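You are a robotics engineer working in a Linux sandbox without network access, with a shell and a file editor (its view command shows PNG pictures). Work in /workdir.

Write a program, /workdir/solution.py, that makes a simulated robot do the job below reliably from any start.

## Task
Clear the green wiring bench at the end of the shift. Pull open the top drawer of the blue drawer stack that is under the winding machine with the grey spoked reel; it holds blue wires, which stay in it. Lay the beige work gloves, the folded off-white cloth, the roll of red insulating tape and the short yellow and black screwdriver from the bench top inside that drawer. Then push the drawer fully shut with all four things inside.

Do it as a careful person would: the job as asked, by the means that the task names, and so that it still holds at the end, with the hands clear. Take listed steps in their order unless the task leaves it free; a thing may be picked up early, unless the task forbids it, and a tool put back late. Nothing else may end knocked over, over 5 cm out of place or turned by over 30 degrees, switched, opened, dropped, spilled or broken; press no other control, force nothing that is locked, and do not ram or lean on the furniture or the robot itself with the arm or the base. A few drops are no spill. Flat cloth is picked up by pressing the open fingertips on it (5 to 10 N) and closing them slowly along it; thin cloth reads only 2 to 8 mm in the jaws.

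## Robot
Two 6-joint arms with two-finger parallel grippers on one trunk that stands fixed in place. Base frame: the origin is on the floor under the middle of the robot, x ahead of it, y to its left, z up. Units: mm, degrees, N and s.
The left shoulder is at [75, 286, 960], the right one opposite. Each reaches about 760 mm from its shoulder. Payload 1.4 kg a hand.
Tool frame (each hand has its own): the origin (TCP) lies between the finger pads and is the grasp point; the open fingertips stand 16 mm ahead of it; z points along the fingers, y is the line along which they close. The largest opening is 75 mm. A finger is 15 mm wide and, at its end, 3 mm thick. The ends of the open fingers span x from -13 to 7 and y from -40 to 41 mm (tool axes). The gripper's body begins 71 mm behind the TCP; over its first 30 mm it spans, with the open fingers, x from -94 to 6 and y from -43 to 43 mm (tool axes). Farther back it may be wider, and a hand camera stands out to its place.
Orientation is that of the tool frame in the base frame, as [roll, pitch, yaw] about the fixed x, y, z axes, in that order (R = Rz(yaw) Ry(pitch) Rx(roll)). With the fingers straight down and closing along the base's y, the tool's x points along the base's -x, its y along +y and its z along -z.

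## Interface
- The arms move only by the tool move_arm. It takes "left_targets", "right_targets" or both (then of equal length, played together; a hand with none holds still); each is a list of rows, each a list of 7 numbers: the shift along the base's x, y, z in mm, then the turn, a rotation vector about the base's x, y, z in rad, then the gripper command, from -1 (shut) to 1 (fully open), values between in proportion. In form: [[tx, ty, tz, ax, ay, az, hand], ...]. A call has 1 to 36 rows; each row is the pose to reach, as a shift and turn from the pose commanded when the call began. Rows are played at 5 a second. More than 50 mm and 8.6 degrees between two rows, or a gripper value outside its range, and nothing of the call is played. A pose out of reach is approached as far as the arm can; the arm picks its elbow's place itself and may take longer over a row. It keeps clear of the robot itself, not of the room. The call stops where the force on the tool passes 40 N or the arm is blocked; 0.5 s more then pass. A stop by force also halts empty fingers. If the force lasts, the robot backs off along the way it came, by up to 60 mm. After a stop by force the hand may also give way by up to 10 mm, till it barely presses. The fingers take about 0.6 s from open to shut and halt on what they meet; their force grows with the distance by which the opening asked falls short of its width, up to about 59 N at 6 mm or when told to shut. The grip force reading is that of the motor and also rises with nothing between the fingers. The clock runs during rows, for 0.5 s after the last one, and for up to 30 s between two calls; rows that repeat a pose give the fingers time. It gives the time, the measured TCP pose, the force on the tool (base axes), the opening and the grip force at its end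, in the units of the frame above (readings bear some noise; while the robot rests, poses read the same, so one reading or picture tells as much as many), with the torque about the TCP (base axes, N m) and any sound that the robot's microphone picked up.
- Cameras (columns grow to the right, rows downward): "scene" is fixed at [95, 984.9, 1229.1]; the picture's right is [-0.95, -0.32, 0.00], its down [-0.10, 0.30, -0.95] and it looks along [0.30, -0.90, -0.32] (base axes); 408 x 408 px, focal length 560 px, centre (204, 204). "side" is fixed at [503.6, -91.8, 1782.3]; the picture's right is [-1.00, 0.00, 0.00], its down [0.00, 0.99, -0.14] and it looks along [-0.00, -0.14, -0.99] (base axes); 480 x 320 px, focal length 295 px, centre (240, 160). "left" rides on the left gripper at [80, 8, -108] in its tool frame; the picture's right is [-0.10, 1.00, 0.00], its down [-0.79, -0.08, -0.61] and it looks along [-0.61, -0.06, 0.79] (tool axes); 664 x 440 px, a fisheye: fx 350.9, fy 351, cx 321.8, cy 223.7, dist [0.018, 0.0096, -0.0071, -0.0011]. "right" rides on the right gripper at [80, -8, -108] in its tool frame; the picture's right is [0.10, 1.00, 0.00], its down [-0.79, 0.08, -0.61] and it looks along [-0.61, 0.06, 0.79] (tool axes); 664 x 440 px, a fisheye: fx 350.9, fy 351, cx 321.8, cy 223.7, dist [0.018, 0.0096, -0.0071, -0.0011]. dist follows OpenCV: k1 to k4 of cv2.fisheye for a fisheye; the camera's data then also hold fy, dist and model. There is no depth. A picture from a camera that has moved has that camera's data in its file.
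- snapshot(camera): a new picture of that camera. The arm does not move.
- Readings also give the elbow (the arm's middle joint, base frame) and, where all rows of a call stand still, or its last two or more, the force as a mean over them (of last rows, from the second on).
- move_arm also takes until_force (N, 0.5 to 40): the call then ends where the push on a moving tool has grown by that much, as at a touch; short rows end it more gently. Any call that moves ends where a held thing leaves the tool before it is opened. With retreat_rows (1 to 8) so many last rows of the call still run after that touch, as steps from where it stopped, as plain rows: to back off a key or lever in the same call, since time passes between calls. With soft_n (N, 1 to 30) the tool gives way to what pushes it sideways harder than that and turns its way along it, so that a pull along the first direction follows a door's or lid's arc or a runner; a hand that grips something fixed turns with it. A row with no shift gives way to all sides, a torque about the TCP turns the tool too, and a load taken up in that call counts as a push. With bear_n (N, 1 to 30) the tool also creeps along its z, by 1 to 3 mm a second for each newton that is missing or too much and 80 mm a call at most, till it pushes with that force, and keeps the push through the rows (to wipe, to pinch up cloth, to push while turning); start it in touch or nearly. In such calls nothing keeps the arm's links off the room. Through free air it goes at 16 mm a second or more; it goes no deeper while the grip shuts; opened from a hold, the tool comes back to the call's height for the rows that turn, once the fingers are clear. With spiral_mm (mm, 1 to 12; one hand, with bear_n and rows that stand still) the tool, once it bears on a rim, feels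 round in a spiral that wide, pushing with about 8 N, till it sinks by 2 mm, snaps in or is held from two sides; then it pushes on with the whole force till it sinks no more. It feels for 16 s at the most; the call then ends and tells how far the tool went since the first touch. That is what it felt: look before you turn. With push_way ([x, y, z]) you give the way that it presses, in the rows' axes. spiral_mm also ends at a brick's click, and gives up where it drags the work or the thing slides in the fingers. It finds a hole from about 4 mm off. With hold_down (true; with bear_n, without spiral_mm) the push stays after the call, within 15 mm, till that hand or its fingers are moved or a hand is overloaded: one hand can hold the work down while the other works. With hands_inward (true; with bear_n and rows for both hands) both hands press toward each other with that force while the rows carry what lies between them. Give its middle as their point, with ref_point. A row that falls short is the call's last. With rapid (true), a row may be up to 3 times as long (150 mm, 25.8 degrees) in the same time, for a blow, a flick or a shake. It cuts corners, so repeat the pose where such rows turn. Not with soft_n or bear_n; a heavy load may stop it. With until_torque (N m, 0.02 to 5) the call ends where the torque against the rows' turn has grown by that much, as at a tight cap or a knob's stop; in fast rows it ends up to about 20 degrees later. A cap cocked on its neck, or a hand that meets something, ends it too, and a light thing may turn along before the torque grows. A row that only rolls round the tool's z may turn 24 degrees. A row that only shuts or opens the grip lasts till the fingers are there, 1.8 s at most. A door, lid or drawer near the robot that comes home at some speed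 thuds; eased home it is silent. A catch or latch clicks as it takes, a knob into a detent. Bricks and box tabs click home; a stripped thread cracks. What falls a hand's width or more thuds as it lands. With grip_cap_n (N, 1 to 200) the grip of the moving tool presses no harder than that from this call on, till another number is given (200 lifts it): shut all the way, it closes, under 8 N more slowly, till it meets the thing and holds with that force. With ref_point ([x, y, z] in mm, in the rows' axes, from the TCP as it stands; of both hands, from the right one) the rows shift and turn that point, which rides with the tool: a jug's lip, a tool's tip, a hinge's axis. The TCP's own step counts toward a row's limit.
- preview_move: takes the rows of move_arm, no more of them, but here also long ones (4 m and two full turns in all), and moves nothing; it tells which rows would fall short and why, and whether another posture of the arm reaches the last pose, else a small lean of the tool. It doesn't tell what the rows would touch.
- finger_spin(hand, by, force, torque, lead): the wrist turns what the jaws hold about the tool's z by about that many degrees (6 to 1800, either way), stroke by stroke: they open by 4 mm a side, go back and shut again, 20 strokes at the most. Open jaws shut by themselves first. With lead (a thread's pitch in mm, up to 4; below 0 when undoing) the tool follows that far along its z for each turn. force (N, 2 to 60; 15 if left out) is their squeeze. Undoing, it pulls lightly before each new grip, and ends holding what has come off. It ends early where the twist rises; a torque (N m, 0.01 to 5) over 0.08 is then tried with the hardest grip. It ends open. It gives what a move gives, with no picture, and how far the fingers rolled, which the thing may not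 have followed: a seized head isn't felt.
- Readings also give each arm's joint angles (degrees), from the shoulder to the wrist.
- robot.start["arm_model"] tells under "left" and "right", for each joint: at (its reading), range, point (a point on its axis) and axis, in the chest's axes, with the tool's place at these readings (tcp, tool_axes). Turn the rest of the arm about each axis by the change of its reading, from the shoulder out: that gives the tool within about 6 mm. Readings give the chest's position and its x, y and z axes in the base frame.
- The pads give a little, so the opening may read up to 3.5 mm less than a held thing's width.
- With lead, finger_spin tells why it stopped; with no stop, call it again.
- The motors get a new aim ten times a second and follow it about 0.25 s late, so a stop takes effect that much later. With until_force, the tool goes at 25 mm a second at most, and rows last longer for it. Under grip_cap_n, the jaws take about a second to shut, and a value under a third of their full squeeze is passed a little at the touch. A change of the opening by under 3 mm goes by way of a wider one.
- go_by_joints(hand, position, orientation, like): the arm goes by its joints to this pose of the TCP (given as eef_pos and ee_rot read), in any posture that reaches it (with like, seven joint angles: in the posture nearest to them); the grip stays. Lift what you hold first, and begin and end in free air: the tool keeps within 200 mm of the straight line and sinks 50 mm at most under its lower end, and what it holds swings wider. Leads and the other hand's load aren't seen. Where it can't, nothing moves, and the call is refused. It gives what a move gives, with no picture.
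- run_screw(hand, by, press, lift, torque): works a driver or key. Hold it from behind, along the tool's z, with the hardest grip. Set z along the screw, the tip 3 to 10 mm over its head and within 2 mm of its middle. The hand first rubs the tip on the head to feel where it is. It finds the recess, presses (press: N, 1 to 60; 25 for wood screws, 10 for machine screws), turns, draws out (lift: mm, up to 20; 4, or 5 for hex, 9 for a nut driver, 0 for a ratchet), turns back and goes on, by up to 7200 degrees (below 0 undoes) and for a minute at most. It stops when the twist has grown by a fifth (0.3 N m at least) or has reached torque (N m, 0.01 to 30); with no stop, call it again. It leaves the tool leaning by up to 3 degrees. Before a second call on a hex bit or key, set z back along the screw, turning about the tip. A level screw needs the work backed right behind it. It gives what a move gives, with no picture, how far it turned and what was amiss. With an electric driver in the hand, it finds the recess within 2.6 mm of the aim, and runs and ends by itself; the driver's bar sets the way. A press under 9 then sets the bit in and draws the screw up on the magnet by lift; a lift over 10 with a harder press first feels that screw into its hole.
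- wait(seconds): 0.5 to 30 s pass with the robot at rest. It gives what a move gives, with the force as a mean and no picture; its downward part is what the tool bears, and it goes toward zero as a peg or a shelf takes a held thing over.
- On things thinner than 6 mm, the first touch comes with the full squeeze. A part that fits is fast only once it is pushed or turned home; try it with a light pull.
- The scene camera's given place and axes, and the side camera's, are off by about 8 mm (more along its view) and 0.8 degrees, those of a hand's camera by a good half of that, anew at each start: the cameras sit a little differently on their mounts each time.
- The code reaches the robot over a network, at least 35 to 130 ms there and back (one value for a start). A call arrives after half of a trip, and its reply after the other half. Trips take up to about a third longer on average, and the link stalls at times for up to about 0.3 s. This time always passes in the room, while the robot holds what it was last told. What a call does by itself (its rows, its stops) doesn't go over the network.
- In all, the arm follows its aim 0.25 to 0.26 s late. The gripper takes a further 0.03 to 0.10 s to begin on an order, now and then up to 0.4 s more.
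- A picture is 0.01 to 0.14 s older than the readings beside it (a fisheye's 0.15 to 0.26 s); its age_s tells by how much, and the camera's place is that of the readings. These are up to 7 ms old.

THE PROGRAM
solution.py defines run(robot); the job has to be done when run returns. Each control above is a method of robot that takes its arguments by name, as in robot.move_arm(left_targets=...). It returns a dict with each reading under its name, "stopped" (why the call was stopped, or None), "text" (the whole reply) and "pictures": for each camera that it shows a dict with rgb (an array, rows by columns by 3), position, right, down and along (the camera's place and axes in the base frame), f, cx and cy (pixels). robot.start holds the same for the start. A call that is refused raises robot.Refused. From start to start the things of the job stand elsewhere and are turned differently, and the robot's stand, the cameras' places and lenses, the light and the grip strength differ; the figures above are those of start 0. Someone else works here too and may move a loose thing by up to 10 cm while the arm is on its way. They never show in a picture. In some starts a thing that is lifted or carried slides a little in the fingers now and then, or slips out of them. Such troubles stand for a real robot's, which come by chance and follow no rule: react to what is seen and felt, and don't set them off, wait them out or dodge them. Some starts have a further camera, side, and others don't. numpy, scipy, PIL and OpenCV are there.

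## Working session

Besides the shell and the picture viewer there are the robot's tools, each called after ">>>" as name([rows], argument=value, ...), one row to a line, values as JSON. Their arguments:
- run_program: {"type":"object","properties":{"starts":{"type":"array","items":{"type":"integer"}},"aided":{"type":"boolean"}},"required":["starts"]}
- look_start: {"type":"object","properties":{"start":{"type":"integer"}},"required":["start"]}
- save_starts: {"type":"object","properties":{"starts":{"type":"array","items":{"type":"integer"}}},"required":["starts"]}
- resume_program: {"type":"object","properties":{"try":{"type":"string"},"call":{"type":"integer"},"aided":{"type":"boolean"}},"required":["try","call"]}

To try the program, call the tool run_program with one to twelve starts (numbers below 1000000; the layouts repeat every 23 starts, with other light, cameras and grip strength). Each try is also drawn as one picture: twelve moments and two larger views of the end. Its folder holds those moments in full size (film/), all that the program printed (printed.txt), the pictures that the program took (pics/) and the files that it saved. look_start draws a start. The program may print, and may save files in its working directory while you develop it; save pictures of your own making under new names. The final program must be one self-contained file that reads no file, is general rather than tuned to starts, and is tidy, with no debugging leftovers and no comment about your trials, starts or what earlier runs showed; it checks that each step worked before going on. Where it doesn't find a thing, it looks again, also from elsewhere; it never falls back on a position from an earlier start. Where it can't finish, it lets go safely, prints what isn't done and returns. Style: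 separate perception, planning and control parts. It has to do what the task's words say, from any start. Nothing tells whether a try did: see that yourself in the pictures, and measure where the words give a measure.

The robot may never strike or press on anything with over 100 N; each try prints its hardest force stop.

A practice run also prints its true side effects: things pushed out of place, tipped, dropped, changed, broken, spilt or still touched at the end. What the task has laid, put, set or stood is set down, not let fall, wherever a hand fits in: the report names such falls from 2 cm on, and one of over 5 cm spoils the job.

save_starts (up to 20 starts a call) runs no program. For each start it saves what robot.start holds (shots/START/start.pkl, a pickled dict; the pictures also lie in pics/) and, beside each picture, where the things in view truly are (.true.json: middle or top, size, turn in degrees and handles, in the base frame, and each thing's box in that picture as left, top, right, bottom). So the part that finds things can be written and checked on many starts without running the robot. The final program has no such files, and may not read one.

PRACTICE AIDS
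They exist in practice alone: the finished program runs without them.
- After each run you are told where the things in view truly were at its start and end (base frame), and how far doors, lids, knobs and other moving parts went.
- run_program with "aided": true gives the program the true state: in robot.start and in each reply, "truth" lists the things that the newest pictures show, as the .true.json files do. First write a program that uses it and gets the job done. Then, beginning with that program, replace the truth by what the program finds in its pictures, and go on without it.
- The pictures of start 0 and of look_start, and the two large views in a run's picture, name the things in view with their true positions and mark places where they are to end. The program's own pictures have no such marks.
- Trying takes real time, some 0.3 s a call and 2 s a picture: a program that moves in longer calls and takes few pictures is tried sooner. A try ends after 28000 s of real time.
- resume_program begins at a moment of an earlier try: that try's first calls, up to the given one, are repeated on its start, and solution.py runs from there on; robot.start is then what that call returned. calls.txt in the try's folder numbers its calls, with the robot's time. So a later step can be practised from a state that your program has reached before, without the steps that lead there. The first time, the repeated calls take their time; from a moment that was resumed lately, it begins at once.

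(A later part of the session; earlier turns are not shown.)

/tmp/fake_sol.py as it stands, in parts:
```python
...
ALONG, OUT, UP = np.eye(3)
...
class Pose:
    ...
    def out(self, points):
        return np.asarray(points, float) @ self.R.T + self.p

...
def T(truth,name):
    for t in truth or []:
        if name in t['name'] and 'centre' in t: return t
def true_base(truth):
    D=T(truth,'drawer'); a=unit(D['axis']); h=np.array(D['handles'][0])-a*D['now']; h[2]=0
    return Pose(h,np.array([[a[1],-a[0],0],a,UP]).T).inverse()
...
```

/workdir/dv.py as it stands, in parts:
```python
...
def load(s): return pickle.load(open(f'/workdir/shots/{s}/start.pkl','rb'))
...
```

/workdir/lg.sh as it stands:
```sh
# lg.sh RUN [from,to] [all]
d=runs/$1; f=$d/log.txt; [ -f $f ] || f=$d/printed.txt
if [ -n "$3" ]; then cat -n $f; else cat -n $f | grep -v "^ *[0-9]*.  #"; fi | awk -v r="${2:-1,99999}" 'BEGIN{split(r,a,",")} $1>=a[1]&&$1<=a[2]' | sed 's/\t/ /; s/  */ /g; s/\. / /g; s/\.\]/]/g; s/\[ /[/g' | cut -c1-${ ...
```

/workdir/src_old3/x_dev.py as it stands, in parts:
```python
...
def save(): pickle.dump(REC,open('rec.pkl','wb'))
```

>>> run_program(starts=[77,55,51,56,95,94], aided=true)

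```text
start 77: the program ran to its end; ended at 382 s after 190 calls; force stops 0; side effects: none; picture: runs/016_start77/film.png
truly, at the start (base frame, mm): blue wire drawer middle [661.0, -322.0, 641.0], slid to 0.0 (shut 0.0, open 400.0); work gloves middle [379.0, -404.0, 813.0], turned 45.0 degrees; wiping cloth middle [424.0, -679.0, 803.0], its own corners [[424.0, -772.0, 801.0], [429.0, -768.0, 803.0], [425.0, -766.0, 804.0], [420.0, -766.0, 806.0]], 27% lying open; insulating tape middle [616.0, -257.0, 809.0], turned -109.0 degrees; stubby screwdriver middle [198.0, -567.0, 816.0], turned 22.0 degrees; lead coiler zero button middle [652.0, -383.0, 870.0], slid to -0.0 (shut 0.0, open 4.0)
truly, at the end (base frame, mm): blue wire drawer middle [661.0, -322.0, 641.0], slid to 0.4 (shut 0.0, open 400.0); work gloves middle [781.0, -395.0, 632.0], turned 44.0 degrees; wiping cloth middle [690.0, -329.0, 615.0], its own corners [[701.0, -228.0, 606.0], [691.0, -237.0, 606.0], [687.0, -251.0, 607.0], [665.0, -262.0, 606.0]], 26% lying open; insulating tape middle [628.0, -448.0, 614.0], turned -142.0 degrees; stubby screwdriver middle [524.0, -353.0, 628.0], turned -18.0 degrees; terminal crimper power switch middle [210.0, -776.0, 1030.0], turned to 0.0 degrees (shut 0.0, open 90.0); terminal crimper crimp button middle [164.0, -829.0, 1035.0], slid to -0.0 (shut 0.0, open 4.0); terminal crimper ram middle [239.0, -847.0, 925.0], slid to -0.0 (shut 0.0, open 22.0)
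truly, parts that move: blue wire drawer slides from 0 (shut) to 400 (open) mm: 0 at the start, 0 to 350.6 on the way, 0.4 at the end; lead coiler zero button slides from 0 (shut) to 4 (open) mm: -0 at the start, -0 to -0 on the way, -0 at the end; terminal crimper power switch turns from 0 (shut) to 90 (open) degrees: 0 at the start, 0 to 0 on the way, 0 at the end; terminal crimper crimp button slides from 0 (shut) to 4 (open) mm: -0 at the start, -0 to -0 on the way, -0 at the end; terminal crimper ram slides from 0 (shut) to 22 (open) mm: -0 at the start, -0 to -0 on the way, -0 at the end; gland drawer slides from 0 (shut) to 400 (open) mm: 0 at the start, 0 to 0 on the way, 0 at the end; bearing heater power switch turns from 0 (shut) to 90 (open) degrees: 0 at the start, 0 to 0 on the way, 0 at the end; bearing heater start button slides from 0 (shut) to 4 (open) mm: -0 at the start, -0 to -0 on the way, -0 at the end
The bench is cleared and the drawer is shut.
clock 382.5 calls 190

start 55: the program ran to its end; ended at 387 s after 217 calls; force stops 0; side effects: none; picture: runs/016_start55/film.png
truly, at the start (base frame, mm): blue wire drawer middle [803.0, -181.0, 641.0], slid to 0.0 (shut 0.0, open 400.0); work gloves middle [521.0, -263.0, 813.0], turned 45.0 degrees; wiping cloth middle [566.0, -538.0, 803.0], its own corners [[565.0, -631.0, 801.0], [570.0, -627.0, 803.0], [567.0, -625.0, 804.0], [562.0, -625.0, 806.0]], 27% lying open; insulating tape middle [751.0, -69.0, 809.0], turned 11.0 degrees; stubby screwdriver middle [349.0, -424.0, 816.0], turned -178.0 degrees; terminal crimper power switch middle [351.0, -634.0, 1030.0], turned to 0.0 degrees (shut 0.0, open 90.0); terminal crimper crimp button middle [305.0, -687.0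, 1035.0], slid to -0.0 (shut 0.0, open 4.0)
truly, at the end (base frame, mm): blue wire drawer middle [802.0, -180.0, 641.0], slid to 0.7 (shut 0.0, open 400.0); work gloves middle [925.0, -234.0, 632.0], turned 44.0 degrees; wiping cloth middle [827.0, -201.0, 628.0], its own corners [[814.0, -174.0, 607.0], [817.0, -183.0, 606.0], [817.0, -190.0, 606.0], [805.0, -186.0, 611.0]], 22% lying open; insulating tape middle [764.0, -294.0, 614.0], turned -33.0 degrees; stubby screwdriver middle [692.0, -163.0, 624.0], turned -73.0 degrees; terminal crimper crimp button middle [305.0, -687.0, 1035.0], slid to -0.0 (shut 0.0, open 4.0); terminal crimper power switch middle [351.0, -634.0, 1030.0], turned to 0.0 degrees (shut 0.0, open 90.0); terminal crimper ram middle [380.0, -706.0, 925.0], slid to -0.0 (shut 0.0, open 22.0); motor wire middle [12.0, -788.0, 807.0], turned -135.0 degrees; motor wire middle [34.0, -808.0, 807.0], turned -132.0 degrees; motor wire middle [54.0, -828.0, 807.0], turned -137.0 degrees; wire tray middle [42.0, -820.0, 807.0], turned -135.0 degrees; motor wire middle [75.0, -853.0, 807.0], turned -138.0 degrees
truly, parts that move: blue wire drawer slides from 0 (shut) to 400 (open) mm: 0 at the start, 0 to 374.1 on the way, 0.7 at the end; terminal crimper power switch turns from 0 (shut) to 90 (open) degrees: 0 at the start, 0 to 0 on the way, 0 at the end; terminal crimper crimp button slides from 0 (shut) to 4 (open) mm: -0 at the start, -0 to -0 on the way, -0 at the end; terminal crimper ram slides from 0 (shut) to 22 (open) mm: -0 at the start, -0 to -0 on the way, -0 at the end; lead coiler zero button slides from 0 (shut) to 4 (open) mm: -0 at the start, -0 to -0 on the way, -0 at the end; gland drawer slides from 0 (shut) to 400 (open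) mm: 0 at the start, 0 to 0 on the way, 0 at the end; bearing heater power switch turns from 0 (shut) to 90 (open) degrees: 0 at the start, 0 to 0 on the way, 0 at the end; lead coiler crank turns from 0 (shut) to 360 (open) degrees: 0 at the start, 0 to 0 on the way, 0 at the end
The bench is cleared and the drawer is shut.
clock 387.4 calls 217

start 51: the program ran to its end; ended at 392 s after 209 calls; force stops 0; side effects: none; picture: runs/016_start51/film.png
truly, at the start (base frame, mm): blue wire drawer middle [732.0, -181.0, 641.0], slid to 0.0 (shut 0.0, open 400.0); work gloves middle [450.0, -263.0, 813.0], turned 45.0 degrees; wiping cloth middle [495.0, -538.0, 803.0], its own corners [[494.0, -631.0, 801.0], [499.0, -627.0, 803.0], [496.0, -625.0, 804.0], [491.0, -625.0, 806.0]], 27% lying open; insulating tape middle [701.0, -139.0, 809.0], turned 28.0 degrees; stubby screwdriver middle [258.0, -449.0, 816.0], turned -147.0 degrees; lead coiler zero button middle [723.0, -242.0, 870.0], slid to -0.0 (shut 0.0, open 4.0); terminal crimper power switch middle [281.0, -634.0, 1030.0], turned to 0.0 degrees (shut 0.0, open 90.0)
truly, at the end (base frame, mm): blue wire drawer middle [732.0, -181.0, 641.0], slid to 0.0 (shut 0.0, open 400.0); work gloves middle [863.0, -238.0, 632.0], turned 36.0 degrees; wiping cloth middle [793.0, -207.0, 635.0], its own corners [[779.0, -118.0, 606.0], [773.0, -124.0, 606.0], [762.0, -136.0, 606.0], [753.0, -147.0, 606.0]], 21% lying open; insulating tape middle [704.0, -282.0, 627.0], turned -8.0 degrees; stubby screwdriver middle [742.0, -344.0, 621.0], turned 138.0 degrees; terminal crimper power switch middle [281.0, -634.0, 1030.0], turned to 0.0 degrees (shut 0.0, open 90.0); terminal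 crimper crimp button middle [235.0, -687.0, 1035.0], slid to -0.0 (shut 0.0, open 4.0); terminal crimper ram middle [310.0, -706.0, 925.0], slid to -0.0 (shut 0.0, open 22.0); motor wire middle [-59.0, -788.0, 807.0], turned -135.0 degrees; motor wire middle [-37.0, -808.0, 807.0], turned -132.0 degrees; motor wire middle [-16.0, -828.0, 807.0], turned -137.0 degrees; wire tray middle [-28.0, -820.0, 807.0], turned -135.0 degrees; motor wire middle [5.0, -853.0, 807.0], turned -138.0 degrees
truly, parts that move: blue wire drawer slides from 0 (shut) to 400 (open) mm: 0 at the start, 0 to 372.3 on the way, 0 at the end; lead coiler zero button slides from 0 (shut) to 4 (open) mm: -0 at the start, -0 to -0 on the way, -0 at the end; terminal crimper power switch turns from 0 (shut) to 90 (open) degrees: 0 at the start, 0 to 0 on the way, 0 at the end; terminal crimper ram slides from 0 (shut) to 22 (open) mm: -0 at the start, -0 to -0 on the way, -0 at the end; gland drawer slides from 0 (shut) to 400 (open) mm: 0 at the start, 0 to 0 on the way, 0 at the end; bearing heater power switch turns from 0 (shut) to 90 (open) degrees: 0 at the start, 0 to 0 on the way, 0 at the end; bearing heater start button slides from 0 (shut) to 4 (open) mm: -0 at the start, -0 to -0 on the way, -0 at the end; lead coiler crank turns from 0 (shut) to 360 (open) degrees: 0 at the start, 0 to 0 on the way, 0 at the end
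! #202 379s l n2 d=[ 0.  -3.1  0. ] p=[ 40.2  -3.4 710.8] F=[-3.7 11.2  6.1] o=11.5 g=26  heard:thud
The bench is cleared and the drawer is shut.
clock 391.6 calls 209

start 56: the program ran to its end; ended at 386 s after 211 calls; force stops 0; side effects: line gloves was dropped, not set down; work gloves was let fall 15 cm into its place; picture: runs/016_start56/film.png
truly, at the start (base frame, mm): blue wire drawer middle [732.0, -181.0, 641.0], slid to 0.0 (shut 0.0, open 400.0); work gloves middle [450.0, -263.0, 813.0], turned 45.0 degrees; wiping cloth middle [495.0, -538.0, 803.0], its own corners [[494.0, -631.0, 801.0], [499.0, -627.0, 803.0], [496.0, -625.0, 804.0], [491.0, -625.0, 806.0]], 27% lying open; insulating tape middle [667.0, -180.0, 809.0], turned -129.0 degrees; stubby screwdriver middle [295.0, -413.0, 816.0], turned 88.0 degrees; terminal crimper power switch middle [281.0, -634.0, 1030.0], turned to 0.0 degrees (shut 0.0, open 90.0); terminal crimper ram middle [310.0, -706.0, 925.0], slid to -0.0 (shut 0.0, open 22.0)
truly, at the end (base frame, mm): blue wire drawer middle [732.0, -181.0, 641.0], slid to 0.0 (shut 0.0, open 400.0); work gloves middle [794.0, -351.0, 646.0], turned 88.0 degrees; wiping cloth middle [755.0, -245.0, 632.0], its own corners [[772.0, -152.0, 606.0], [778.0, -167.0, 606.0], [757.0, -165.0, 606.0], [747.0, -174.0, 606.0]], 22% lying open; insulating tape middle [567.0, -176.0, 618.0], turned 23.0 degrees; stubby screwdriver middle [669.0, -277.0, 622.0], turned -58.0 degrees; terminal crimper power switch middle [281.0, -634.0, 1030.0], turned to 0.0 degrees (shut 0.0, open 90.0); terminal crimper crimp button middle [235.0, -687.0, 1035.0], slid to -0.0 (shut 0.0, open 4.0); terminal crimper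 ram middle [310.0, -706.0, 925.0], slid to -0.0 (shut 0.0, open 22.0); motor wire middle [-59.0, -788.0, 807.0], turned -135.0 degrees; motor wire middle [-37.0, -808.0, 807.0], turned -132.0 degrees; motor wire middle [-16.0, -828.0, 807.0], turned -137.0 degrees; wire tray middle [-28.0, -820.0, 807.0], turned -135.0 degrees; motor wire middle [5.0, -853.0, 807.0], turned -138.0 degrees
truly, parts that move: blue wire drawer slides from 0 (shut) to 400 (open) mm: 0 at the start, 0 to 366.9 on the way, 0 at the end; terminal crimper power switch turns from 0 (shut) to 90 (open) degrees: 0 at the start, 0 to 0 on the way, 0 at the end; terminal crimper ram slides from 0 (shut) to 22 (open) mm: -0 at the start, -0 to -0 on the way, -0 at the end; gland drawer slides from 0 (shut) to 400 (open) mm: 0 at the start, 0 to 0 on the way, 0 at the end; lead coiler zero button slides from 0 (shut) to 4 (open) mm: -0 at the start, -0 to -0 on the way, -0 at the end; bearing heater power switch turns from 0 (shut) to 90 (open) degrees: 0 at the start, 0 to 0 on the way, 0 at the end; bearing heater start button slides from 0 (shut) to 4 (open) mm: -0 at the start, -0 to -0 on the way, -0 at the end; lead coiler crank turns from 0 (shut) to 360 (open) degrees: 0 at the start, 0 to 0 on the way, 0 at the end
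! #14 34s l n3 d=[0. 0. 0.] p=[ 54.4 373.9 700.5] F=[-0.6  0.4  1.2] o=41.7 g=0  left hand out of reach, approached as far as the arm can:row 1 (row 1: the arm can't take that pose from this posture
! #46 96s l n17 d=[  1.1  -1.3 156.7] p=[-258.9    9.   973.8] F=[0.9 1.2 0.1] o=26.1 g=55 stopped in row 17 (left hand): the arm was blocked; the commanded pose is now the measured
the left arm was stopped: stopped in row 17 (left hand): the arm was blocked; the commanded pose is now the measured one
! #48 101s l n14 d=[   1.4   -9.8 -178.8] p=[-137.5  160.3  891.6] F=[-2.   1.7  1.9] o=26.1 g=55  left hand out of reach, approached as far as the arm can:row 7 (row 7: joint 4 at its end (1 is at the shoulder); sho
The bench is cleared and the drawer is shut.
clock 386.3 calls 211

start 95: the program ran to its end; ended at 455 s after 205 calls; force stops 0; side effects: none; picture: runs/016_start95/film.png
truly, at the start (base frame, mm): blue wire drawer middle [662.0, -251.0, 641.0], slid to 0.0 (shut 0.0, open 400.0); work gloves middle [380.0, -334.0, 813.0], turned 45.0 degrees; wiping cloth middle [424.0, -609.0, 803.0], its own corners [[424.0, -701.0, 801.0], [429.0, -698.0, 803.0], [425.0, -695.0, 804.0], [420.0, -696.0, 806.0]], 27% lying open; insulating tape middle [624.0, -151.0, 809.0], turned 14.0 degrees; stubby screwdriver middle [284.0, -525.0, 816.0], turned 2.0 degrees; terminal crimper power switch middle [210.0, -705.0, 1030.0], turned to 0.0 degrees (shut 0.0, open 90.0); lead coiler zero button middle [652.0, -313.0, 870.0], slid to -0.0 (shut 0.0, open 4.0)
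truly, at the end (base frame, mm): blue wire drawer middle [662.0, -251.0, 641.0], slid to -0.0 (shut 0.0, open 400.0); work gloves middle [771.0, -323.0, 632.0], turned 42.0 degrees; wiping cloth middle [714.0, -253.0, 613.0], its own corners [[635.0, -234.0, 606.0], [643.0, -240.0, 606.0], [648.0, -250.0, 606.0], [651.0, -267.0, 606.0]], 18% lying open; insulating tape middle [630.0, -381.0, 630.0], turned -66.0 degrees; stubby screwdriver middle [782.0, -180.0, 621.0], turned 27.0 degrees; terminal crimper power switch middle [210.0, -705.0, 1030.0], turned to 0.0 degrees (shut 0.0, open 90.0); terminal crimper ram middle [239.0, -776.0, 925.0], slid to -0.0 (shut 0.0, open 22.0)
truly, parts that move: blue wire drawer slides from 0 (shut) to 400 (open) mm: 0 at the start, 0 to 347.1 on the way, -0 at the end; terminal crimper power switch turns from 0 (shut) to 90 (open) degrees: 0 at the start, 0 to 0 on the way, 0 at the end; lead coiler zero button slides from 0 (shut) to 4 (open) mm: -0 at the start, -0 to -0 on the way, -0 at the end; terminal crimper ram slides from 0 (shut) to 22 (open) mm: -0 at the start, -0 to -0 on the way, -0 at the end; gland drawer slides from 0 (shut) to 400 (open) mm: 0 at the start, 0 to 0 on the way, 0 at the end; bearing heater power switch turns from 0 (shut) to 90 (open) degrees: 0 at the start, 0 to 0 on the way, 0 at the end; bearing heater start button slides from 0 (shut) to 4 (open) mm: -0 at the start, -0 to -0 on the way, -0 at the end; lead coiler crank turns from 0 (shut) to 360 (open) degrees: 0 at the start, 0 to 0 on the way, 0 at the end
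! #12 42s l n28 d=[  0.1 374.3  -0.6] p=[ 36.7 202.8 706.4] F=[-1.5 -4.6  0.4] o=11.9 g=28  left hand out of reach, approached as far as the arm can:row 15 (row 15: joint 4 at its end (1 is at the shoulder); s
the left arm was stopped: it cannot go that way
The bench is cleared and the drawer is shut.
clock 455.1 calls 205

start 94: the program ran to its end; ended at 511 s after 265 calls; force stops 1, the hardest at 40 N; side effects: spare leadnavy was pushed out of place; picture: runs/016_start94/film.png
truly, at the start (base frame, mm): blue wire drawer middle [745.0, 190.0, 641.0], slid to 0.0 (shut 0.0, open 400.0); work gloves middle [604.0, -67.0, 813.0], turned 90.0 degrees; wiping cloth middle [830.0, -230.0, 803.0], its own corners [[896.0, -296.0, 801.0], [897.0, -290.0, 803.0], [893.0, -290.0, 804.0], [889.0, -294.0, 806.0]], 27% lying open; insulating tape middle [610.0, 212.0, 809.0], turned -60.0 degrees; stubby screwdriver middle [628.0, -319.0, 816.0], turned 124.0 degrees
truly, at the end (base frame, mm): blue wire drawer middle [745.0, 190.0, 641.0], slid to 0.0 (shut 0.0, open 400.0); work gloves middle [796.0, 231.0, 632.0], turned 86.0 degrees; wiping cloth middle [735.0, 184.0, 640.0], its own corners [[709.0, 114.0, 612.0], [815.0, 180.0, 663.0], [816.0, 174.0, 667.0], [812.0, 165.0, 670.0]], 19% lying open; insulating tape middle [738.0, 41.0, 618.0], turned -139.0 degrees; stubby screwdriver middle [660.0, 177.0, 621.0], turned -101.0 degrees
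truly, parts that move: blue wire drawer slides from 0 (shut) to 400 (open) mm: 0 at the start, 0 to 274.8 on the way, 0 at the end; lead coiler zero button slides from 0 (shut) to 4 (open) mm: -0 at the start, -0 to -0 on the way, -0 at the end; gland drawer slides from 0 (shut) to 400 (open) mm: 0 at the start, 0 to 0 on the way, 0 at the end; bearing heater power switch turns from 0 (shut) to 90 (open) degrees: 0 at the start, 0 to 0 on the way, 0 at the end; solder drawer slides from 0 (shut) to 400 (open) mm: 0 at the start, 0 to 0 on the way, 0 at the end; lead coiler crank turns from 0 (shut) to 360 (open) degrees: 0 at the start, 0 to 0 on the way, 0 at the end; terminal crimper power switch turns from 0 (shut) to 90 (open) degrees: 0 at the start, 0 to 0 on the way, 0 at the end; terminal crimper crimp button slides from 0 (shut) to 4 (open) mm: -0 at the start, -0 to -0 on the way, -0 at the end
the cloth is out of reach
the tape is not where it was
! #241 473s l n2 d=[-0. -3. -0.] p=[ -2.1  -4.  701.1] F=[ 1.9 10.5  6.8] o=10.5 g=29  heard:thud
! #246 479s l n3 d=[0. 0. 0.] p=[ -2.   -6.6 692.3] F=[ 0.8 17.4 12. ] o=30.7 g=0 stopped in row 1 (left hand): the force on the tool passed its limit at 40 N (the readings
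the left arm was stopped: stopped in row 1 (left hand): the force on the tool passed its limit at 40 N (the readings are from after the stop); the commanded pose is now the measured one
The bench is cleared and the drawer is shut.
clock 510.6 calls 265
```

```bash
cd /workdir && sh lg.sh 016_start56 1,80 all 260 | sed -n '1,22p;52,80p'
```

```text
 1 base [-377.1 435.2 0 ] -45.9 [-390.3 431.3 0 ]
 2 -- open_drawer #0
 3 plan_pull 1.2 s47 [45 403 730] [22 50 120 20 -39 -19]
 4 plan_pull 7.8 s45 [7 331 725] [69 24 60 14 -32 2]
 5 #1 10s r n14 d=[-297.7 -49.3 4.9] p=[-665.7 -7.5 994.2] F=[-3.1 -3.6 3.6] o=74.9 g=0 
 6 #2 14s l n15 d=[210.7 -217.6 -271.5] p=[49.1 47.6 725.4] F=[-2.5 3.1 4.3] o=74.9 g=0 
 7 #3 15s l n2 d=[0 0 0] p=[49.4 47 725.8] F=[-1.7 2.6 3.5] o=56.2 g=0 
 8 look 0 #4 l at [53 46 707] fits [455 153] d [6 3.2 1.6] [3.2 -1 -19.1] sum [6 3.2 1.6] [3.2 -1 -19.1] drawn 0.0 0.0
 9 #5 16s l n2 d=[-4.3 4.3 14.4] p=[43.1 54.1 729.3] F=[-1.1 -0.5 -2.4] o=56.2 g=0 
 10 #6 17s l n1 d=[2.1 -2.9 10.8] p=[44.7 52.3 736.7] F=[2.3 -4 -5.2] o=56.2 g=0 
 11 look 1 #7 l at [48 50 714] fits [470 161] d [0.1 0 0 ] [-0.9 0.8 -3.2] sum [6.1 3.4 1.6] [3.1 -1.9 -22.7] drawn 0.0 0.0
 12 #8 20s l n7 d=[-11.7 -52.7 -14.4] p=[36.9 -2.9 738.7] F=[-3.6 8 5.8] o=56.2 g=0 
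 13 #9 21s l n1 d=[-3.9 2.6 -16.4] p=[33.1 -0.8 721.7] F=[-1.8 4.8 4.2] o=56.2 g=0 
 14 #10 24s l n5 d=[0 0 0] p=[33.3 -1.1 719.9] F=[-1.3 3.4 2.3] o=11.3 g=26 
 15 grip handle 11.3
 16 #11 31s l n28 d=[1.6 379.7 -14.9] p=[53.7 366.8 700.3] F=[3.5 -5.4 0.6] o=11.7 g=28 
 17 #12 32s l n1 d=[0.1 11 -0.5] p=[54.4 377.1 699.3] F=[0.9 -6.2 0.3] o=11.7 g=28 
 18 #13 32s l n1 d=[-0.1 -11 0.5] p=[52.8 373.9 700.3] F=[4.1 2.3 0.4] o=11.7 g=28 
 19 ! #14 34s l n3 d=[0 0 0] p=[54.4 373.9 700.5] F=[-0.6 0.4 1.2] o=41.7 g=0 left hand out of reach, approached as far as the arm can:row 1 (row 1: the arm can't take that pose from this posture
 20 #15 35s l n4 d=[10.3 35.2 40.4] p=[41.8 415.6 738.9] F=[1.7 -0.2 -2.9] o=41.7 g=0 
 21 look 2 #16 l at [34 407 738] fits [216 211] d [-2 1.2 -0.4] [-9.1 -10.3 5.6] sum [2.3 6.2 0.9] [-8.3 -8.4 -0.5] drawn 368.1 366.9
 22 -- search_drawer wires #16
 52 #37 84s l n2 d=[-0.1 -3.5 -0.8] p=[-261.9 8.1 855 ] F=[0.2 3 3.8] o=62.4 g=0 
 53 #38 84s l n2 d=[-0.2 -3.5 -0.9] p=[-262 4.3 854.1] F=[1.1 4.5 4.3] o=62.4 g=0 
 54 #39 85s l n2 d=[-0.2 -3.5 -0.9] p=[-262.2 2.1 854 ] F=[1.8 6.5 4.3] o=62.4 g=0 
 55 #40 86s l n2 d=[-0.1 -3.5 -1.1] p=[-261.9 2 853.6] F=[3.5 15.6 6.5] o=62.0 g=0 
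 56 press 4.8 [-246.8 -8.1 812.2] aim [-247.2 -14.7 810.3]
 57 #41 87s l n1 d=[0.1 4.9 -0 ] p=[-262.2 2.2 853.7] F=[1.3 5.7 6.2] o=62.0 g=0 
 58 #42 88s l n1 d=[0.1 5.8 0.5] p=[-262.4 6.2 848.6] F=[0.1 -1.4 0.8] o=62.4 g=0 
 59 #43 89s l n1 d=[0.3 1.8 5.7] p=[-260.8 10.5 842.7] F=[-0 -1.6 -1.6] o=62.4 g=0 
 60 #44 90s l n1 d=[-1.4 -2.5 11.6] p=[-261.7 9.1 850.9] F=[-0.1 -0.6 -2.6] o=62.4 g=0 
 61 #45 91s l n5 d=[0 0 0] p=[-261.9 7.4 861.7] F=[-0.3 -1 -1 ] o=26.5 g=55 
 62 grip gloves 26.5
 63 ! #46 96s l n17 d=[1.1 -1.3 156.7] p=[-258.9 9 973.8] F=[0.9 1.2 0.1] o=26.1 g=55 stopped in row 17 (left hand): the arm was blocked; the commanded pose is now the measured
 64 the left arm was stopped: stopped in row 17 (left hand): the arm was blocked; the commanded pose is now the measured one
 65 #47 99s l n15 d=[122.4 152.4 -7.3] p=[-137.2 160.3 958.6] F=[-0.5 -3.3 -4.6] o=26.1 g=55 
 66 ! #48 101s l n14 d=[1.4 -9.8 -178.8] p=[-137.5 160.3 891.6] F=[-2 1.7 1.9] o=26.1 g=55 left hand out of reach, approached as far as the arm can:row 7 (row 7: joint 4 at its end (1 is at the shoulder); sho
 67 #49 103s l n3 d=[0 0 0] p=[-137.1 157.7 898.6] F=[-0.6 1 -0.1] o=40.2 g=0 
 68 #50 104s l n2 d=[0.2 31 35.3] p=[-137.1 185.8 938.7] F=[0.6 -1.8 -3.3] o=40.2 g=0 
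 69 == gloves #50 103.8
 70 -- search_drawer gloves #50
 71 #51 108s l n15 d=[226.8 95.5 -10.6] p=[88.7 283.6 930.1] F=[-3.4 -0.2 -0.4] o=40.2 g=0 
 72 #52 109s l n2 d=[0 0 0] p=[89.3 283.6 930.8] F=[-4.8 1.3 -0.5] o=74.9 g=0 
 73 look 8 #53 l at [80 279 929] fits [164 67] d [-0.5 0 0.4] [-12 -7.8 2.9] sum [3.8 5.2 1.3] [-9.7 -4.5 -2.2] drawn 365.8 366.9
 74 in drawer gloves 15472 [-124 32 -40 92]
 75 laid gloves [-124 32 -40 92] true [-77.1 -10.6 646 ] tilt 180 [603.0, 688.0]
 76 == cloth #53 109.4
 77 plan_pinch 1.8 s77 [-436 -242 820] [-28 52 76 56 13 -70]
 78 #54 114s l n15 d=[-5.1 429 57.8] p=[89.4 710.9 990.3] F=[3.2 1.2 2.4] o=74.9 g=0 
 79 #55 122s r n27 d=[211.1 -225.5 -74 ] p=[-449.8 -228.1 922.4] F=[0.3 1.4 -0.1] o=74.9 g=0 
 80 look 9 #56 r at [-457 -235 925] fits [171 53] d [1 -0.4 0.6] [-3.7 -2.6 -0.6] sum [-1 -1 -0.3] [-7.2 -7.3 2.6] drawn 362.2 366.9
```

```bash
cd /workdir && sh lg.sh 016_start95 1,36 all 260; grep -n "^" runs/016_start56/calls.txt | sed -n '44,50p' | cut -c1-400
```

```text
 1 base [-289.9 431.9 0 ] -44.7 [-289.9 431.3 0 ]
 2 -- open_drawer #0
 3 plan_pull 4.9 s34 [55 414 705] [27 13 102 56 -75 51]
 4 plan_pull 10.4 s29 [25 326 737] [65 24 43 59 -13 18]
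 5 #1 22s r n14 d=[-231.4 -58.9 -30.6] p=[-568.1 -17.4 993.9] F=[-0.4 1 0.4] o=75.1 g=0 
 6 #2 28s l n18 d=[162.1 -190.2 -284 ] p=[62.1 45 711.4] F=[-4 6.6 8.2] o=75.1 g=0 
 7 #3 29s l n2 d=[0 0 0] p=[62.1 44.9 711.2] F=[-1.8 3.2 4.6] o=55.9 g=0 
 8 look 0 #4 l at [62 29 700] fits [347 181] d [3 0 1.7] [0.1 -15.7 -10.7] sum [3 0 1.7] [0.1 -15.7 -10.7] drawn 0.0 0.0
 9 #5 30s l n2 d=[-0 18.6 6.5] p=[61 64 711.5] F=[-0.5 -1.9 -0.6] o=55.9 g=0 
 10 #6 31s l n1 d=[1.1 -0.5 6.1] p=[60.9 65.9 711.8] F=[2 -5.6 -8.1] o=55.9 g=0 
 11 look 1 #7 l at [60 49 701] fits [380 195] d [0.1 0.2 -0 ] [-0.9 -0.1 -0.6] sum [3 0.4 1.7] [-0.5 -16.6 -11 ] drawn 0.0 0.0
 12 #8 34s l n7 d=[-24.4 -50.6 -2.2] p=[41.7 14.6 725.3] F=[-2.1 5.9 4.9] o=55.9 g=0 
 13 #9 34s l n1 d=[-5.2 1 -15.7] p=[36.7 15.5 707.6] F=[0.1 1.9 4.4] o=55.9 g=0 
 14 #10 35s l n1 d=[-0.2 0.1 2.1] p=[36.3 14.9 707.6] F=[-0.6 3 1.4] o=55.9 g=0 
 15 #11 39s l n5 d=[0 0 0] p=[36 14.9 709.7] F=[0.2 0.5 1.1] o=11.9 g=22 
 16 grip handle 11.9
 17 ! #12 42s l n28 d=[0.1 374.3 -0.6] p=[36.7 202.8 706.4] F=[-1.5 -4.6 0.4] o=11.9 g=28 left hand out of reach, approached as far as the arm can:row 15 (row 15: joint 4 at its end (1 is at the shoulder); s
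 18 the left arm was stopped: it cannot go that way
 19 #13 44s l n3 d=[0 0 0] p=[31.7 211.8 706.4] F=[-0.9 -2 -2 ] o=35.9 g=0 
 20 #14 45s l n2 d=[24.4 38.9 14.6] p=[53.9 252.4 718 ] F=[-0.6 -1.6 -4.9] o=35.9 g=0 
 21 -- open_drawer #14
 22 plan_pull 5.0 s207 [45 364 735] [-3 59 130 13 -26 -46]
 23 plan_pull 10.4 s29 [25 326 737] [65 24 43 59 -13 18]
 24 #15 77s l n9 d=[-11.8 -39.7 81.3] p=[43.3 216.8 797.6] F=[1.2 -1.1 -4.7] o=35.9 g=0 
 25 #16 78s l n2 d=[0 0 0] p=[44.2 216.5 797.4] F=[1.1 -1 -1.9] o=48.9 g=0 
 26 look 2 #17 l at [46 214 788] fits [260 175] d [0.7 -0.6 -0.3] [-2 0.4 -0.2] sum [3.8 -1.2 0.2] [1.4 -2.3 -9 ] drawn 187.1 186.6
 27 #18 81s l n5 d=[0.3 -4.2 -55.1] p=[45.2 210.3 749.5] F=[-0 3 2.3] o=48.9 g=0 
 28 #19 82s l n1 d=[-0.7 2 -7.2] p=[46 209.5 743.4] F=[-1.1 2.7 3.5] o=48.9 g=0 
 29 look 3 #20 l at [47 206 735] fits [326 225] d [0.1 0 0 ] [0.4 -1.5 2.8] sum [3.8 -1.1 0.3] [1.5 -3.5 -8.4] drawn 185.8 186.6
 30 #21 84s l n6 d=[-12 -20.7 -34.7] p=[32.1 190.9 708.4] F=[-1.1 2.7 3.3] o=48.9 g=0 
 31 #22 85s l n1 d=[1.9 -2 0.3] p=[33.9 187.5 709.6] F=[-1.1 3 2.5] o=48.9 g=0 
 32 #23 86s l n1 d=[0.1 1.4 -0.9] p=[35.3 188.1 708.9] F=[-1.1 1.9 1.6] o=48.9 g=0 
 33 #24 89s l n5 d=[0 0 0] p=[34.3 189.5 707.8] F=[-0.9 2 2.1] o=11.6 g=27 
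 34 grip handle 11.6
 35 #25 92s l n12 d=[-1.3 161.4 -3.8] p=[37 333.4 704.6] F=[-1.8 -7.9 -3.9] o=11.9 g=28 
 36 #26 93s l n1 d=[-0.1 16.7 -0.2] p=[37.1 351.8 703.8] F=[0 -4.9 0.8] o=11.9 g=28 
44:44 89.5 s move_arm
45:45 91.3 s move_arm
46:46 95.8 s move_arm
47:47 99.4 s move_arm
48:48 101.4 s move_arm
49:49 102.8 s move_arm
50:50 103.8 s move_arm
```

```bash
cd /workdir && sh lg.sh 016_start94 1,400 "" 200 | grep -v "look\|sight" ; sh lg.sh 016_start94 1,900 all 220 | awk '/-- shut_drawer/{f=1} f' | grep -v "n2 d=\[-0 -3 -0\]" | head -30
```

```text
 1 base [-186 532.3 0 ] -90.1 [-190 531 0]
 2 -- open_drawer #0
 3 plan_pull 12.0 s170 [0 286 739] [-44 69 134 19 6 46]
 4 plan_pull 12.8 s56 [-55 285 733] [67 45 92 12 4 -24]
 15 grip handle 11.8
 22 -- search_drawer wires #16
 26 in drawer wires 8512 [-136 148 64 176]
 27 -- search_bench gloves #19
 35 == gloves #24 72.4
 36 plan_gloves 2.9 s137 [43 99 813] [-12 75 124 11 18 -101]
 41 plan_gloves 2.9 s132 [47 99 813] [-10 75 125 10 14 -99]
 45 still True
 56 press 3.2 [-250 -5.3 813.1] aim [-249.2 -11.4 812.4]
 62 grip gloves 26.5
 72 -- search_drawer gloves #54
 76 in drawer gloves 12224 [-16 156 -44 60]
 77 laid gloves [-94 171 -62 88] true [42 12 632] tilt 12 [596.0, 669.0]
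 78 == cloth #57 157.2
 79 -- drag cloth #57
 80 the cloth is out of reach
 81 == tape #57 157.2
 82 plan_transfer 3.7 s52 [21 -71 817] [-14 37 54 46 23 -38]
 91 -- search_bench tape #63
 95 the tape is not where it was
 96 == tape #65 175.3
 97 plan_transfer 3.8 s48 [105 -108 817] [-1 35 51 39 1 -1]
 116 press 7.1 [103.9 -105.2 815.2] aim [103.6 -105.1 789.1]
 119 grip tape 60.9
 121 plan_set_down 3.5 s123 [-130 75 622] [-26 24 82 7 -26 43]
 138 press 9.8 [-136.6 69.4 621.4] aim [-130 75 603.1]
 143 -- search_drawer tape #104
 146 in drawer tape 2800 [-188 -112 28 111]
 147 laid tape [-161 -99 44 106] true [-149 68 618] tilt 7 [604.0, 633.0]
 148 == screwdriver #106 233.9
 149 plan_transfer 10.5 s32 [-522 -104 824] [-3 34 48 47 -12 51]
 169 press 10.3 [-514.8 -100.9 820.7] aim [-514.8 -100.5 796.3]
 172 grip screwdriver 33.6
 174 plan_set_down 6.6 s36 [-10 135 635] [48 8 47 14 29 -11]
 192 press 15.3 [2.1 131.6 628.8] aim [-10 135 608.9]
 197 -- search_drawer screwdriver #147
 201 in drawer screwdriver 656 [-28 48 108 156]
 202 laid screwdriver [-75 18 111 160] true [-16 140 621] tilt 6 [600.0, 643.0]
 203 == cloth #150 298.5
 204 -- drag cloth #150
 205 plan_drag 9.9 s24 [-428 -79 876] [4 57 100 -13 -9 80]
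 221 press 5.9 [-422 -251.7 817.8] aim [-421.8 -249.1 808.6]
 224 -- search_bench cloth #165
 229 -- drag cloth #168
 230 plan_drag 1.6 s47 [-432 -85 882] [11 49 67 43 -3 -100]
 250 press 5.9 [-434.2 -128.6 817.9] aim [-434.1 -125.1 800.5]
 253 -- search_bench cloth #187
 258 plan_pinch 4.3 s34 [-483 -88 820] [-1 35 50 46 7 -3]
 273 press 7.1 [-486.6 -87.4 817.1] aim [-486.3 -87.5 806.3]
 276 grip cloth 8.0
 278 plan_spread 6.7 s36 [-71 50 656] [41 15 55 9 4 35]
 286 -- search_drawer cloth #212
 290 in drawer cloth 19344 [-75 116 -36 120]
 291 laid cloth [-89 51 -20 120] true [-7 66 645] top 677.0 open 0.2
 292 -- shut_drawer #215
 293 plan_drawer 4.5 s211 [0 47 727] [-29 34 118 -50 25 74]
 294 plan_drawer 6.3 s50 [-62 41 724] [53 20 76 -28 -17 -65]
 306 grip handle 11.1
 321 ! #241 473s l n2 d=[-0 -3 -0] p=[-2.1 -4 701.1] F=[1.9 10.5 6.8] o=10.5 g=29 heard:thud
 326 press 6.3 [6.3 -9.9 692.3] aim [0 -31 699]
 327 ! #246 479s l n3 d=[0 0 0] p=[-2 -6.6 692.3] F=[0.8 17.4 12 ] o=30.7 g=0 stopped in row 1 (left hand): the force on the tool passed its limit at 40 N (the readings
 328 the left arm was stopped: stopped in row 1 (left hand): the force on the tool passed its limit at 40 N (the readings are from after the stop); the commanded pose is now the measured one
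 331 -- shut_drawer #248
 332 plan_drawer 0.3 s177 [-14 49 721] [-37 25 106 -46 47 69]
 333 plan_drawer 1.0 s55 [-49 52 708] [52 5 75 -57 -36 100]
 343 grip handle 11.5
 348 press 8.3 [0.5 -2.7 699.1] aim [0 -9.3 699 ]
 353 The bench is cleared and the drawer is shut.
 354 clock 510.6 calls 265
 292 -- shut_drawer #215
 293 plan_drawer 4.5 s211 [0 47 727] [-29 34 118 -50 25 74]
 294 plan_drawer 6.3 s50 [-62 41 724] [53 20 76 -28 -17 -65]
 295 #216 436s r n25 d=[-564.4 276.2 151.1] p=[-701 416.6 1005.3] F=[-4.2 -2.8 3.4] o=74.5 g=0 
 296 #217 442s l n28 d=[-334.9 -134.2 -196.3] p=[-3.4 279.1 797.6] F=[-2.1 -0.7 0 ] o=74.8 g=0 
 297 #218 444s l n2 d=[0 0 0] p=[-3.2 279.9 797.2] F=[0.4 -0.3 0.2] o=35.9 g=0 
 298 look 30 #219 l at [2 277 799] fits [203 90] d [0.1 -0.1 -0.1] [5.8 -2.2 0.3] sum [1.4 -1.3 1.3] [5.5 -3.3 1.7] drawn 273.3 274.3
 299 #220 447s l n6 d=[-2.2 4.2 -57.9] p=[-3.9 282.5 741.2] F=[0.7 -1.7 3.8] o=35.9 g=0 
 300 #221 448s l n1 d=[-1.4 1.6 -1.9] p=[-5.8 285.5 738.1] F=[1.4 -1.1 1.4] o=35.9 g=0 
 301 look 31 #222 l at [0 283 742] fits [132 120] d [0.1 -0.1 0.2] [1 1 5.2] sum [1.4 -1.4 1.5] [6.3 -2.3 4.2] drawn 274.6 274.3
 302 #223 451s l n6 d=[-0.9 -8.9 -41 ] p=[-6 279.7 696.7] F=[2.5 1.8 4.7] o=35.9 g=0 
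 303 #224 452s l n1 d=[-0.7 -3.1 0.3] p=[-7.2 274.9 696.6] F=[-0.4 1.6 1.5] o=35.9 g=0 
 304 #225 452s l n1 d=[0.5 1.7 0.4] p=[-7.6 274.8 696.7] F=[-0.6 0.5 0.4] o=35.9 g=0 
 305 #226 455s l n5 d=[0 0 0] p=[-6.9 276.7 696.2] F=[-0.6 0.4 1.7] o=11.1 g=25 
 306 grip handle 11.1
 307 #227 459s l n18 d=[-0.8 -243.5 9.2] p=[-2.3 43.5 700.5] F=[0.9 6.6 9 ] o=10.7 g=29 
 308 #228 460s l n2 d=[-0.1 -10 -0 ] p=[-2.4 33.2 700.8] F=[1.3 8.6 7.1] o=10.7 g=29 
 326 press 6.3 [6.3 -9.9 692.3] aim [0 -31 699]
 327 ! #246 479s l n3 d=[0 0 0] p=[-2 -6.6 692.3] F=[0.8 17.4 12 ] o=30.7 g=0 stopped in row 1 (left hand): the force on the tool passed its limit at 40 N (the readings
 328 the left arm was stopped: stopped in row 1 (left hand): the force on the tool passed its limit at 40 N (the readings are from after the stop); the commanded pose is now the measured one
 329 #247 480s l n3 d=[0 0 0] p=[-1.8 -4.1 689.9] F=[-0.7 0.7 -1.5] o=44.5 g=0 
 330 #248 481s l n2 d=[-17.6 21.6 33.4] p=[-21.9 9.7 727.4] F=[-1 -2.7 -5.5] o=44.5 g=0 
 331 -- shut_drawer #248
 332 plan_drawer 0.3 s177 [-14 49 721] [-37 25 106 -46 47 69]
 333 plan_drawer 1.0 s55 [-49 52 708] [52 5 75 -57 -36 100]
 334 #249 483s l n4 d=[7.8 41.5 3.8] p=[-14.2 49.6 736.9] F=[1 -0.1 3.2] o=44.5 g=0 
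 335 #250 484s l n2 d=[0 0 0] p=[-14.3 49.9 737.2] F=[-0.3 -1.2 0.8] o=55.6 g=0 
 336 look 32 #251 l at [-12 43 733] fits [460 185] d [-0.2 -0.1 -0.3] [2.9 -3.8 5.9] sum [1.1 -0.3 0.4] [2.7 -6.5 -4.5] drawn -0.6 -0.0
 337 #252 486s l n2 d=[-2.8 4.3 -12 ] p=[-15.1 57.2 724.9] F=[0.9 0.7 2.4] o=55.6 g=0 
 338 #253 487s l n1 d=[-1.9 -3.1 0.3] p=[-18.4 53.4 725.8] F=[1.3 2.5 5.4] o=55.6 g=0 
```

View /workdir/runs/016_start94/film.png

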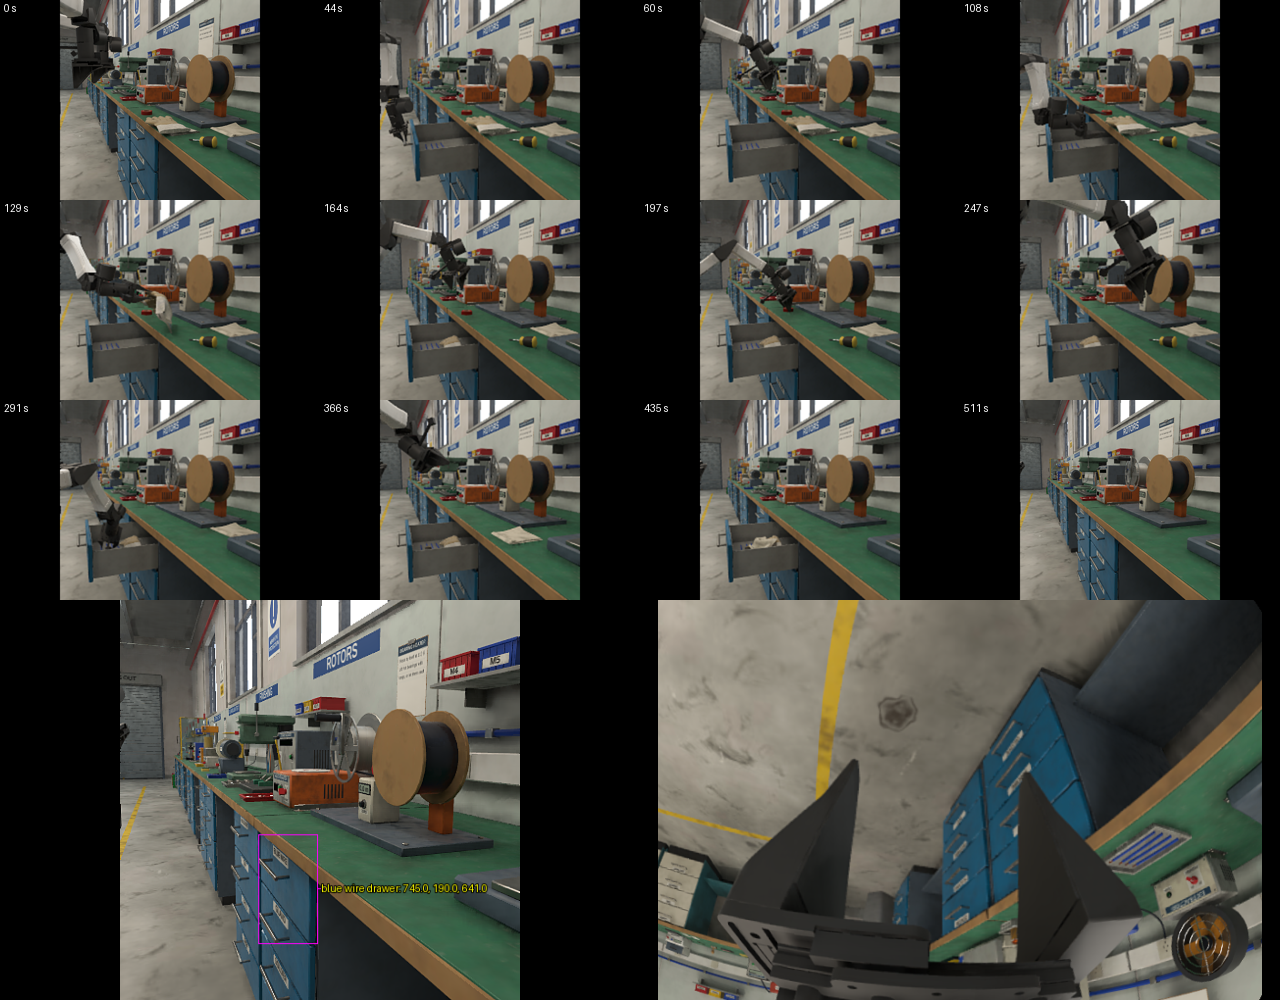

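```bash
cd /workdir && cat > t34.py <<'EOF'
import sys,pickle
exec(open('/tmp/fake_sol.py').read())
for run in sys.argv[1:]:
    rec=pickle.load(open(f'runs/{run}/rec.pkl','rb')); B=true_base(rec[0]['truth']); last=None
    print(run,sorted({t['name'] for t in rec[-1]['truth']}))
    for i,r in enumerate(rec):
        D=T(r['truth'],'drawer')
        W=[t for t in r['pic'].get('truth',[])] if 0 else [t for t in r['truth'] if 'wire' in t['name'] and 'drawer' not in t['name'] or 'lead' in t['name'] and 'coiler' not in t['name']]
        s=[(t['name'],(B.out(t['centre'])-D['now']*OUT).round().tolist(),t.get('yaw')) for t in W]
        if s!=last: print(i,r['n'],s)
        last=s
EOF
python t34.py 016_start94 | cut -c1-400; python - <<'EOF'
import pickle
from PIL import Image
import numpy as np
rec=pickle.load(open('/workdir/runs/016_start94/rec.pkl','rb'))
print([(i,r['n'],r['held']) for i,r in enumerate(rec)])
ids=[i for i,r in enumerate(rec) if r['n'] in range(17,20) or r['n'] in range(55,58) or r['n'] in range(104,107) or r['n'] in range(147,151) or r['n'] in range(212,216) or r['held']=='cloth']
print(ids)
ims=[np.asarray(rec[i]['pic']['rgb']).astype('uint8') for i in ids][:6]
while len(ims)<6: ims.append(ims[0]*0)
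Image.fromarray(np.vstack([np.hstack(ims[i:i+2]) for i in (0,2,4)])).save('/workdir/v/w94.png')
EOF
```

```text
016_start94 ['bearing heater power switch', 'bearing heater start button', 'blue wire drawer', 'gland drawer', 'insulating tape', 'lead coiler crank', 'lead coiler zero button', 'motor wire', 'solder drawer', 'stubby screwdriver', 'terminal crimper crimp button', 'terminal crimper power switch', 'terminal crimper ram', 'wiping cloth', 'work gloves']
0 4 []
2 16 [('motor wire', [80.0, -205.0, 608.0], -87.0)]
4 21 [('motor wire', [-79.0, -142.0, 608.0], -90.0)]
7 30 [('motor wire', [80.0, -112.0, 608.0], -92.0)]
8 57 [('motor wire', [80.0, -205.0, 608.0], -87.0)]
9 59 [('motor wire', [80.0, -112.0, 608.0], -92.0)]
10 63 [('motor wire', [-79.0, -113.0, 608.0], -88.0)]
11 65 [('motor wire', [-79.0, -173.0, 608.0], -93.0)]
14 86 [('motor wire', [80.0, -112.0, 608.0], -92.0)]
15 106 [('motor wire', [80.0, -205.0, 608.0], -87.0)]
22 168 [('motor wire', [-78.0, -203.0, 608.0], -92.0)]
28 207 [('motor wire', [80.0, -112.0, 608.0], -92.0)]
29 215 [('motor wire', [80.0, -205.0, 608.0], -87.0)]
[(0, 4, None), (1, 7, None), (2, 16, None), (3, 19, None), (4, 21, None), (5, 24, None), (6, 27, None), (7, 30, None), (8, 57, None), (9, 59, None), (10, 63, None), (11, 65, None), (12, 67, None), (13, 71, None), (14, 86, 'tape'), (15, 106, None), (16, 110, None), (17, 113, None), (18, 128, 'screwdriver'), (19, 150, None), (20, 153, None), (21, 157, None), (22, 168, None), (23, 172, None), (24, 176, None), (25, 190, None), (26, 192, None), (27, 196, None), (28, 207, 'cloth'), (29, 215, None), (30, 219, None), (31, 222, None), (32, 251, None), (33, 254, None), (34, 264, None)]
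[3, 8, 15, 19, 28, 29]
```

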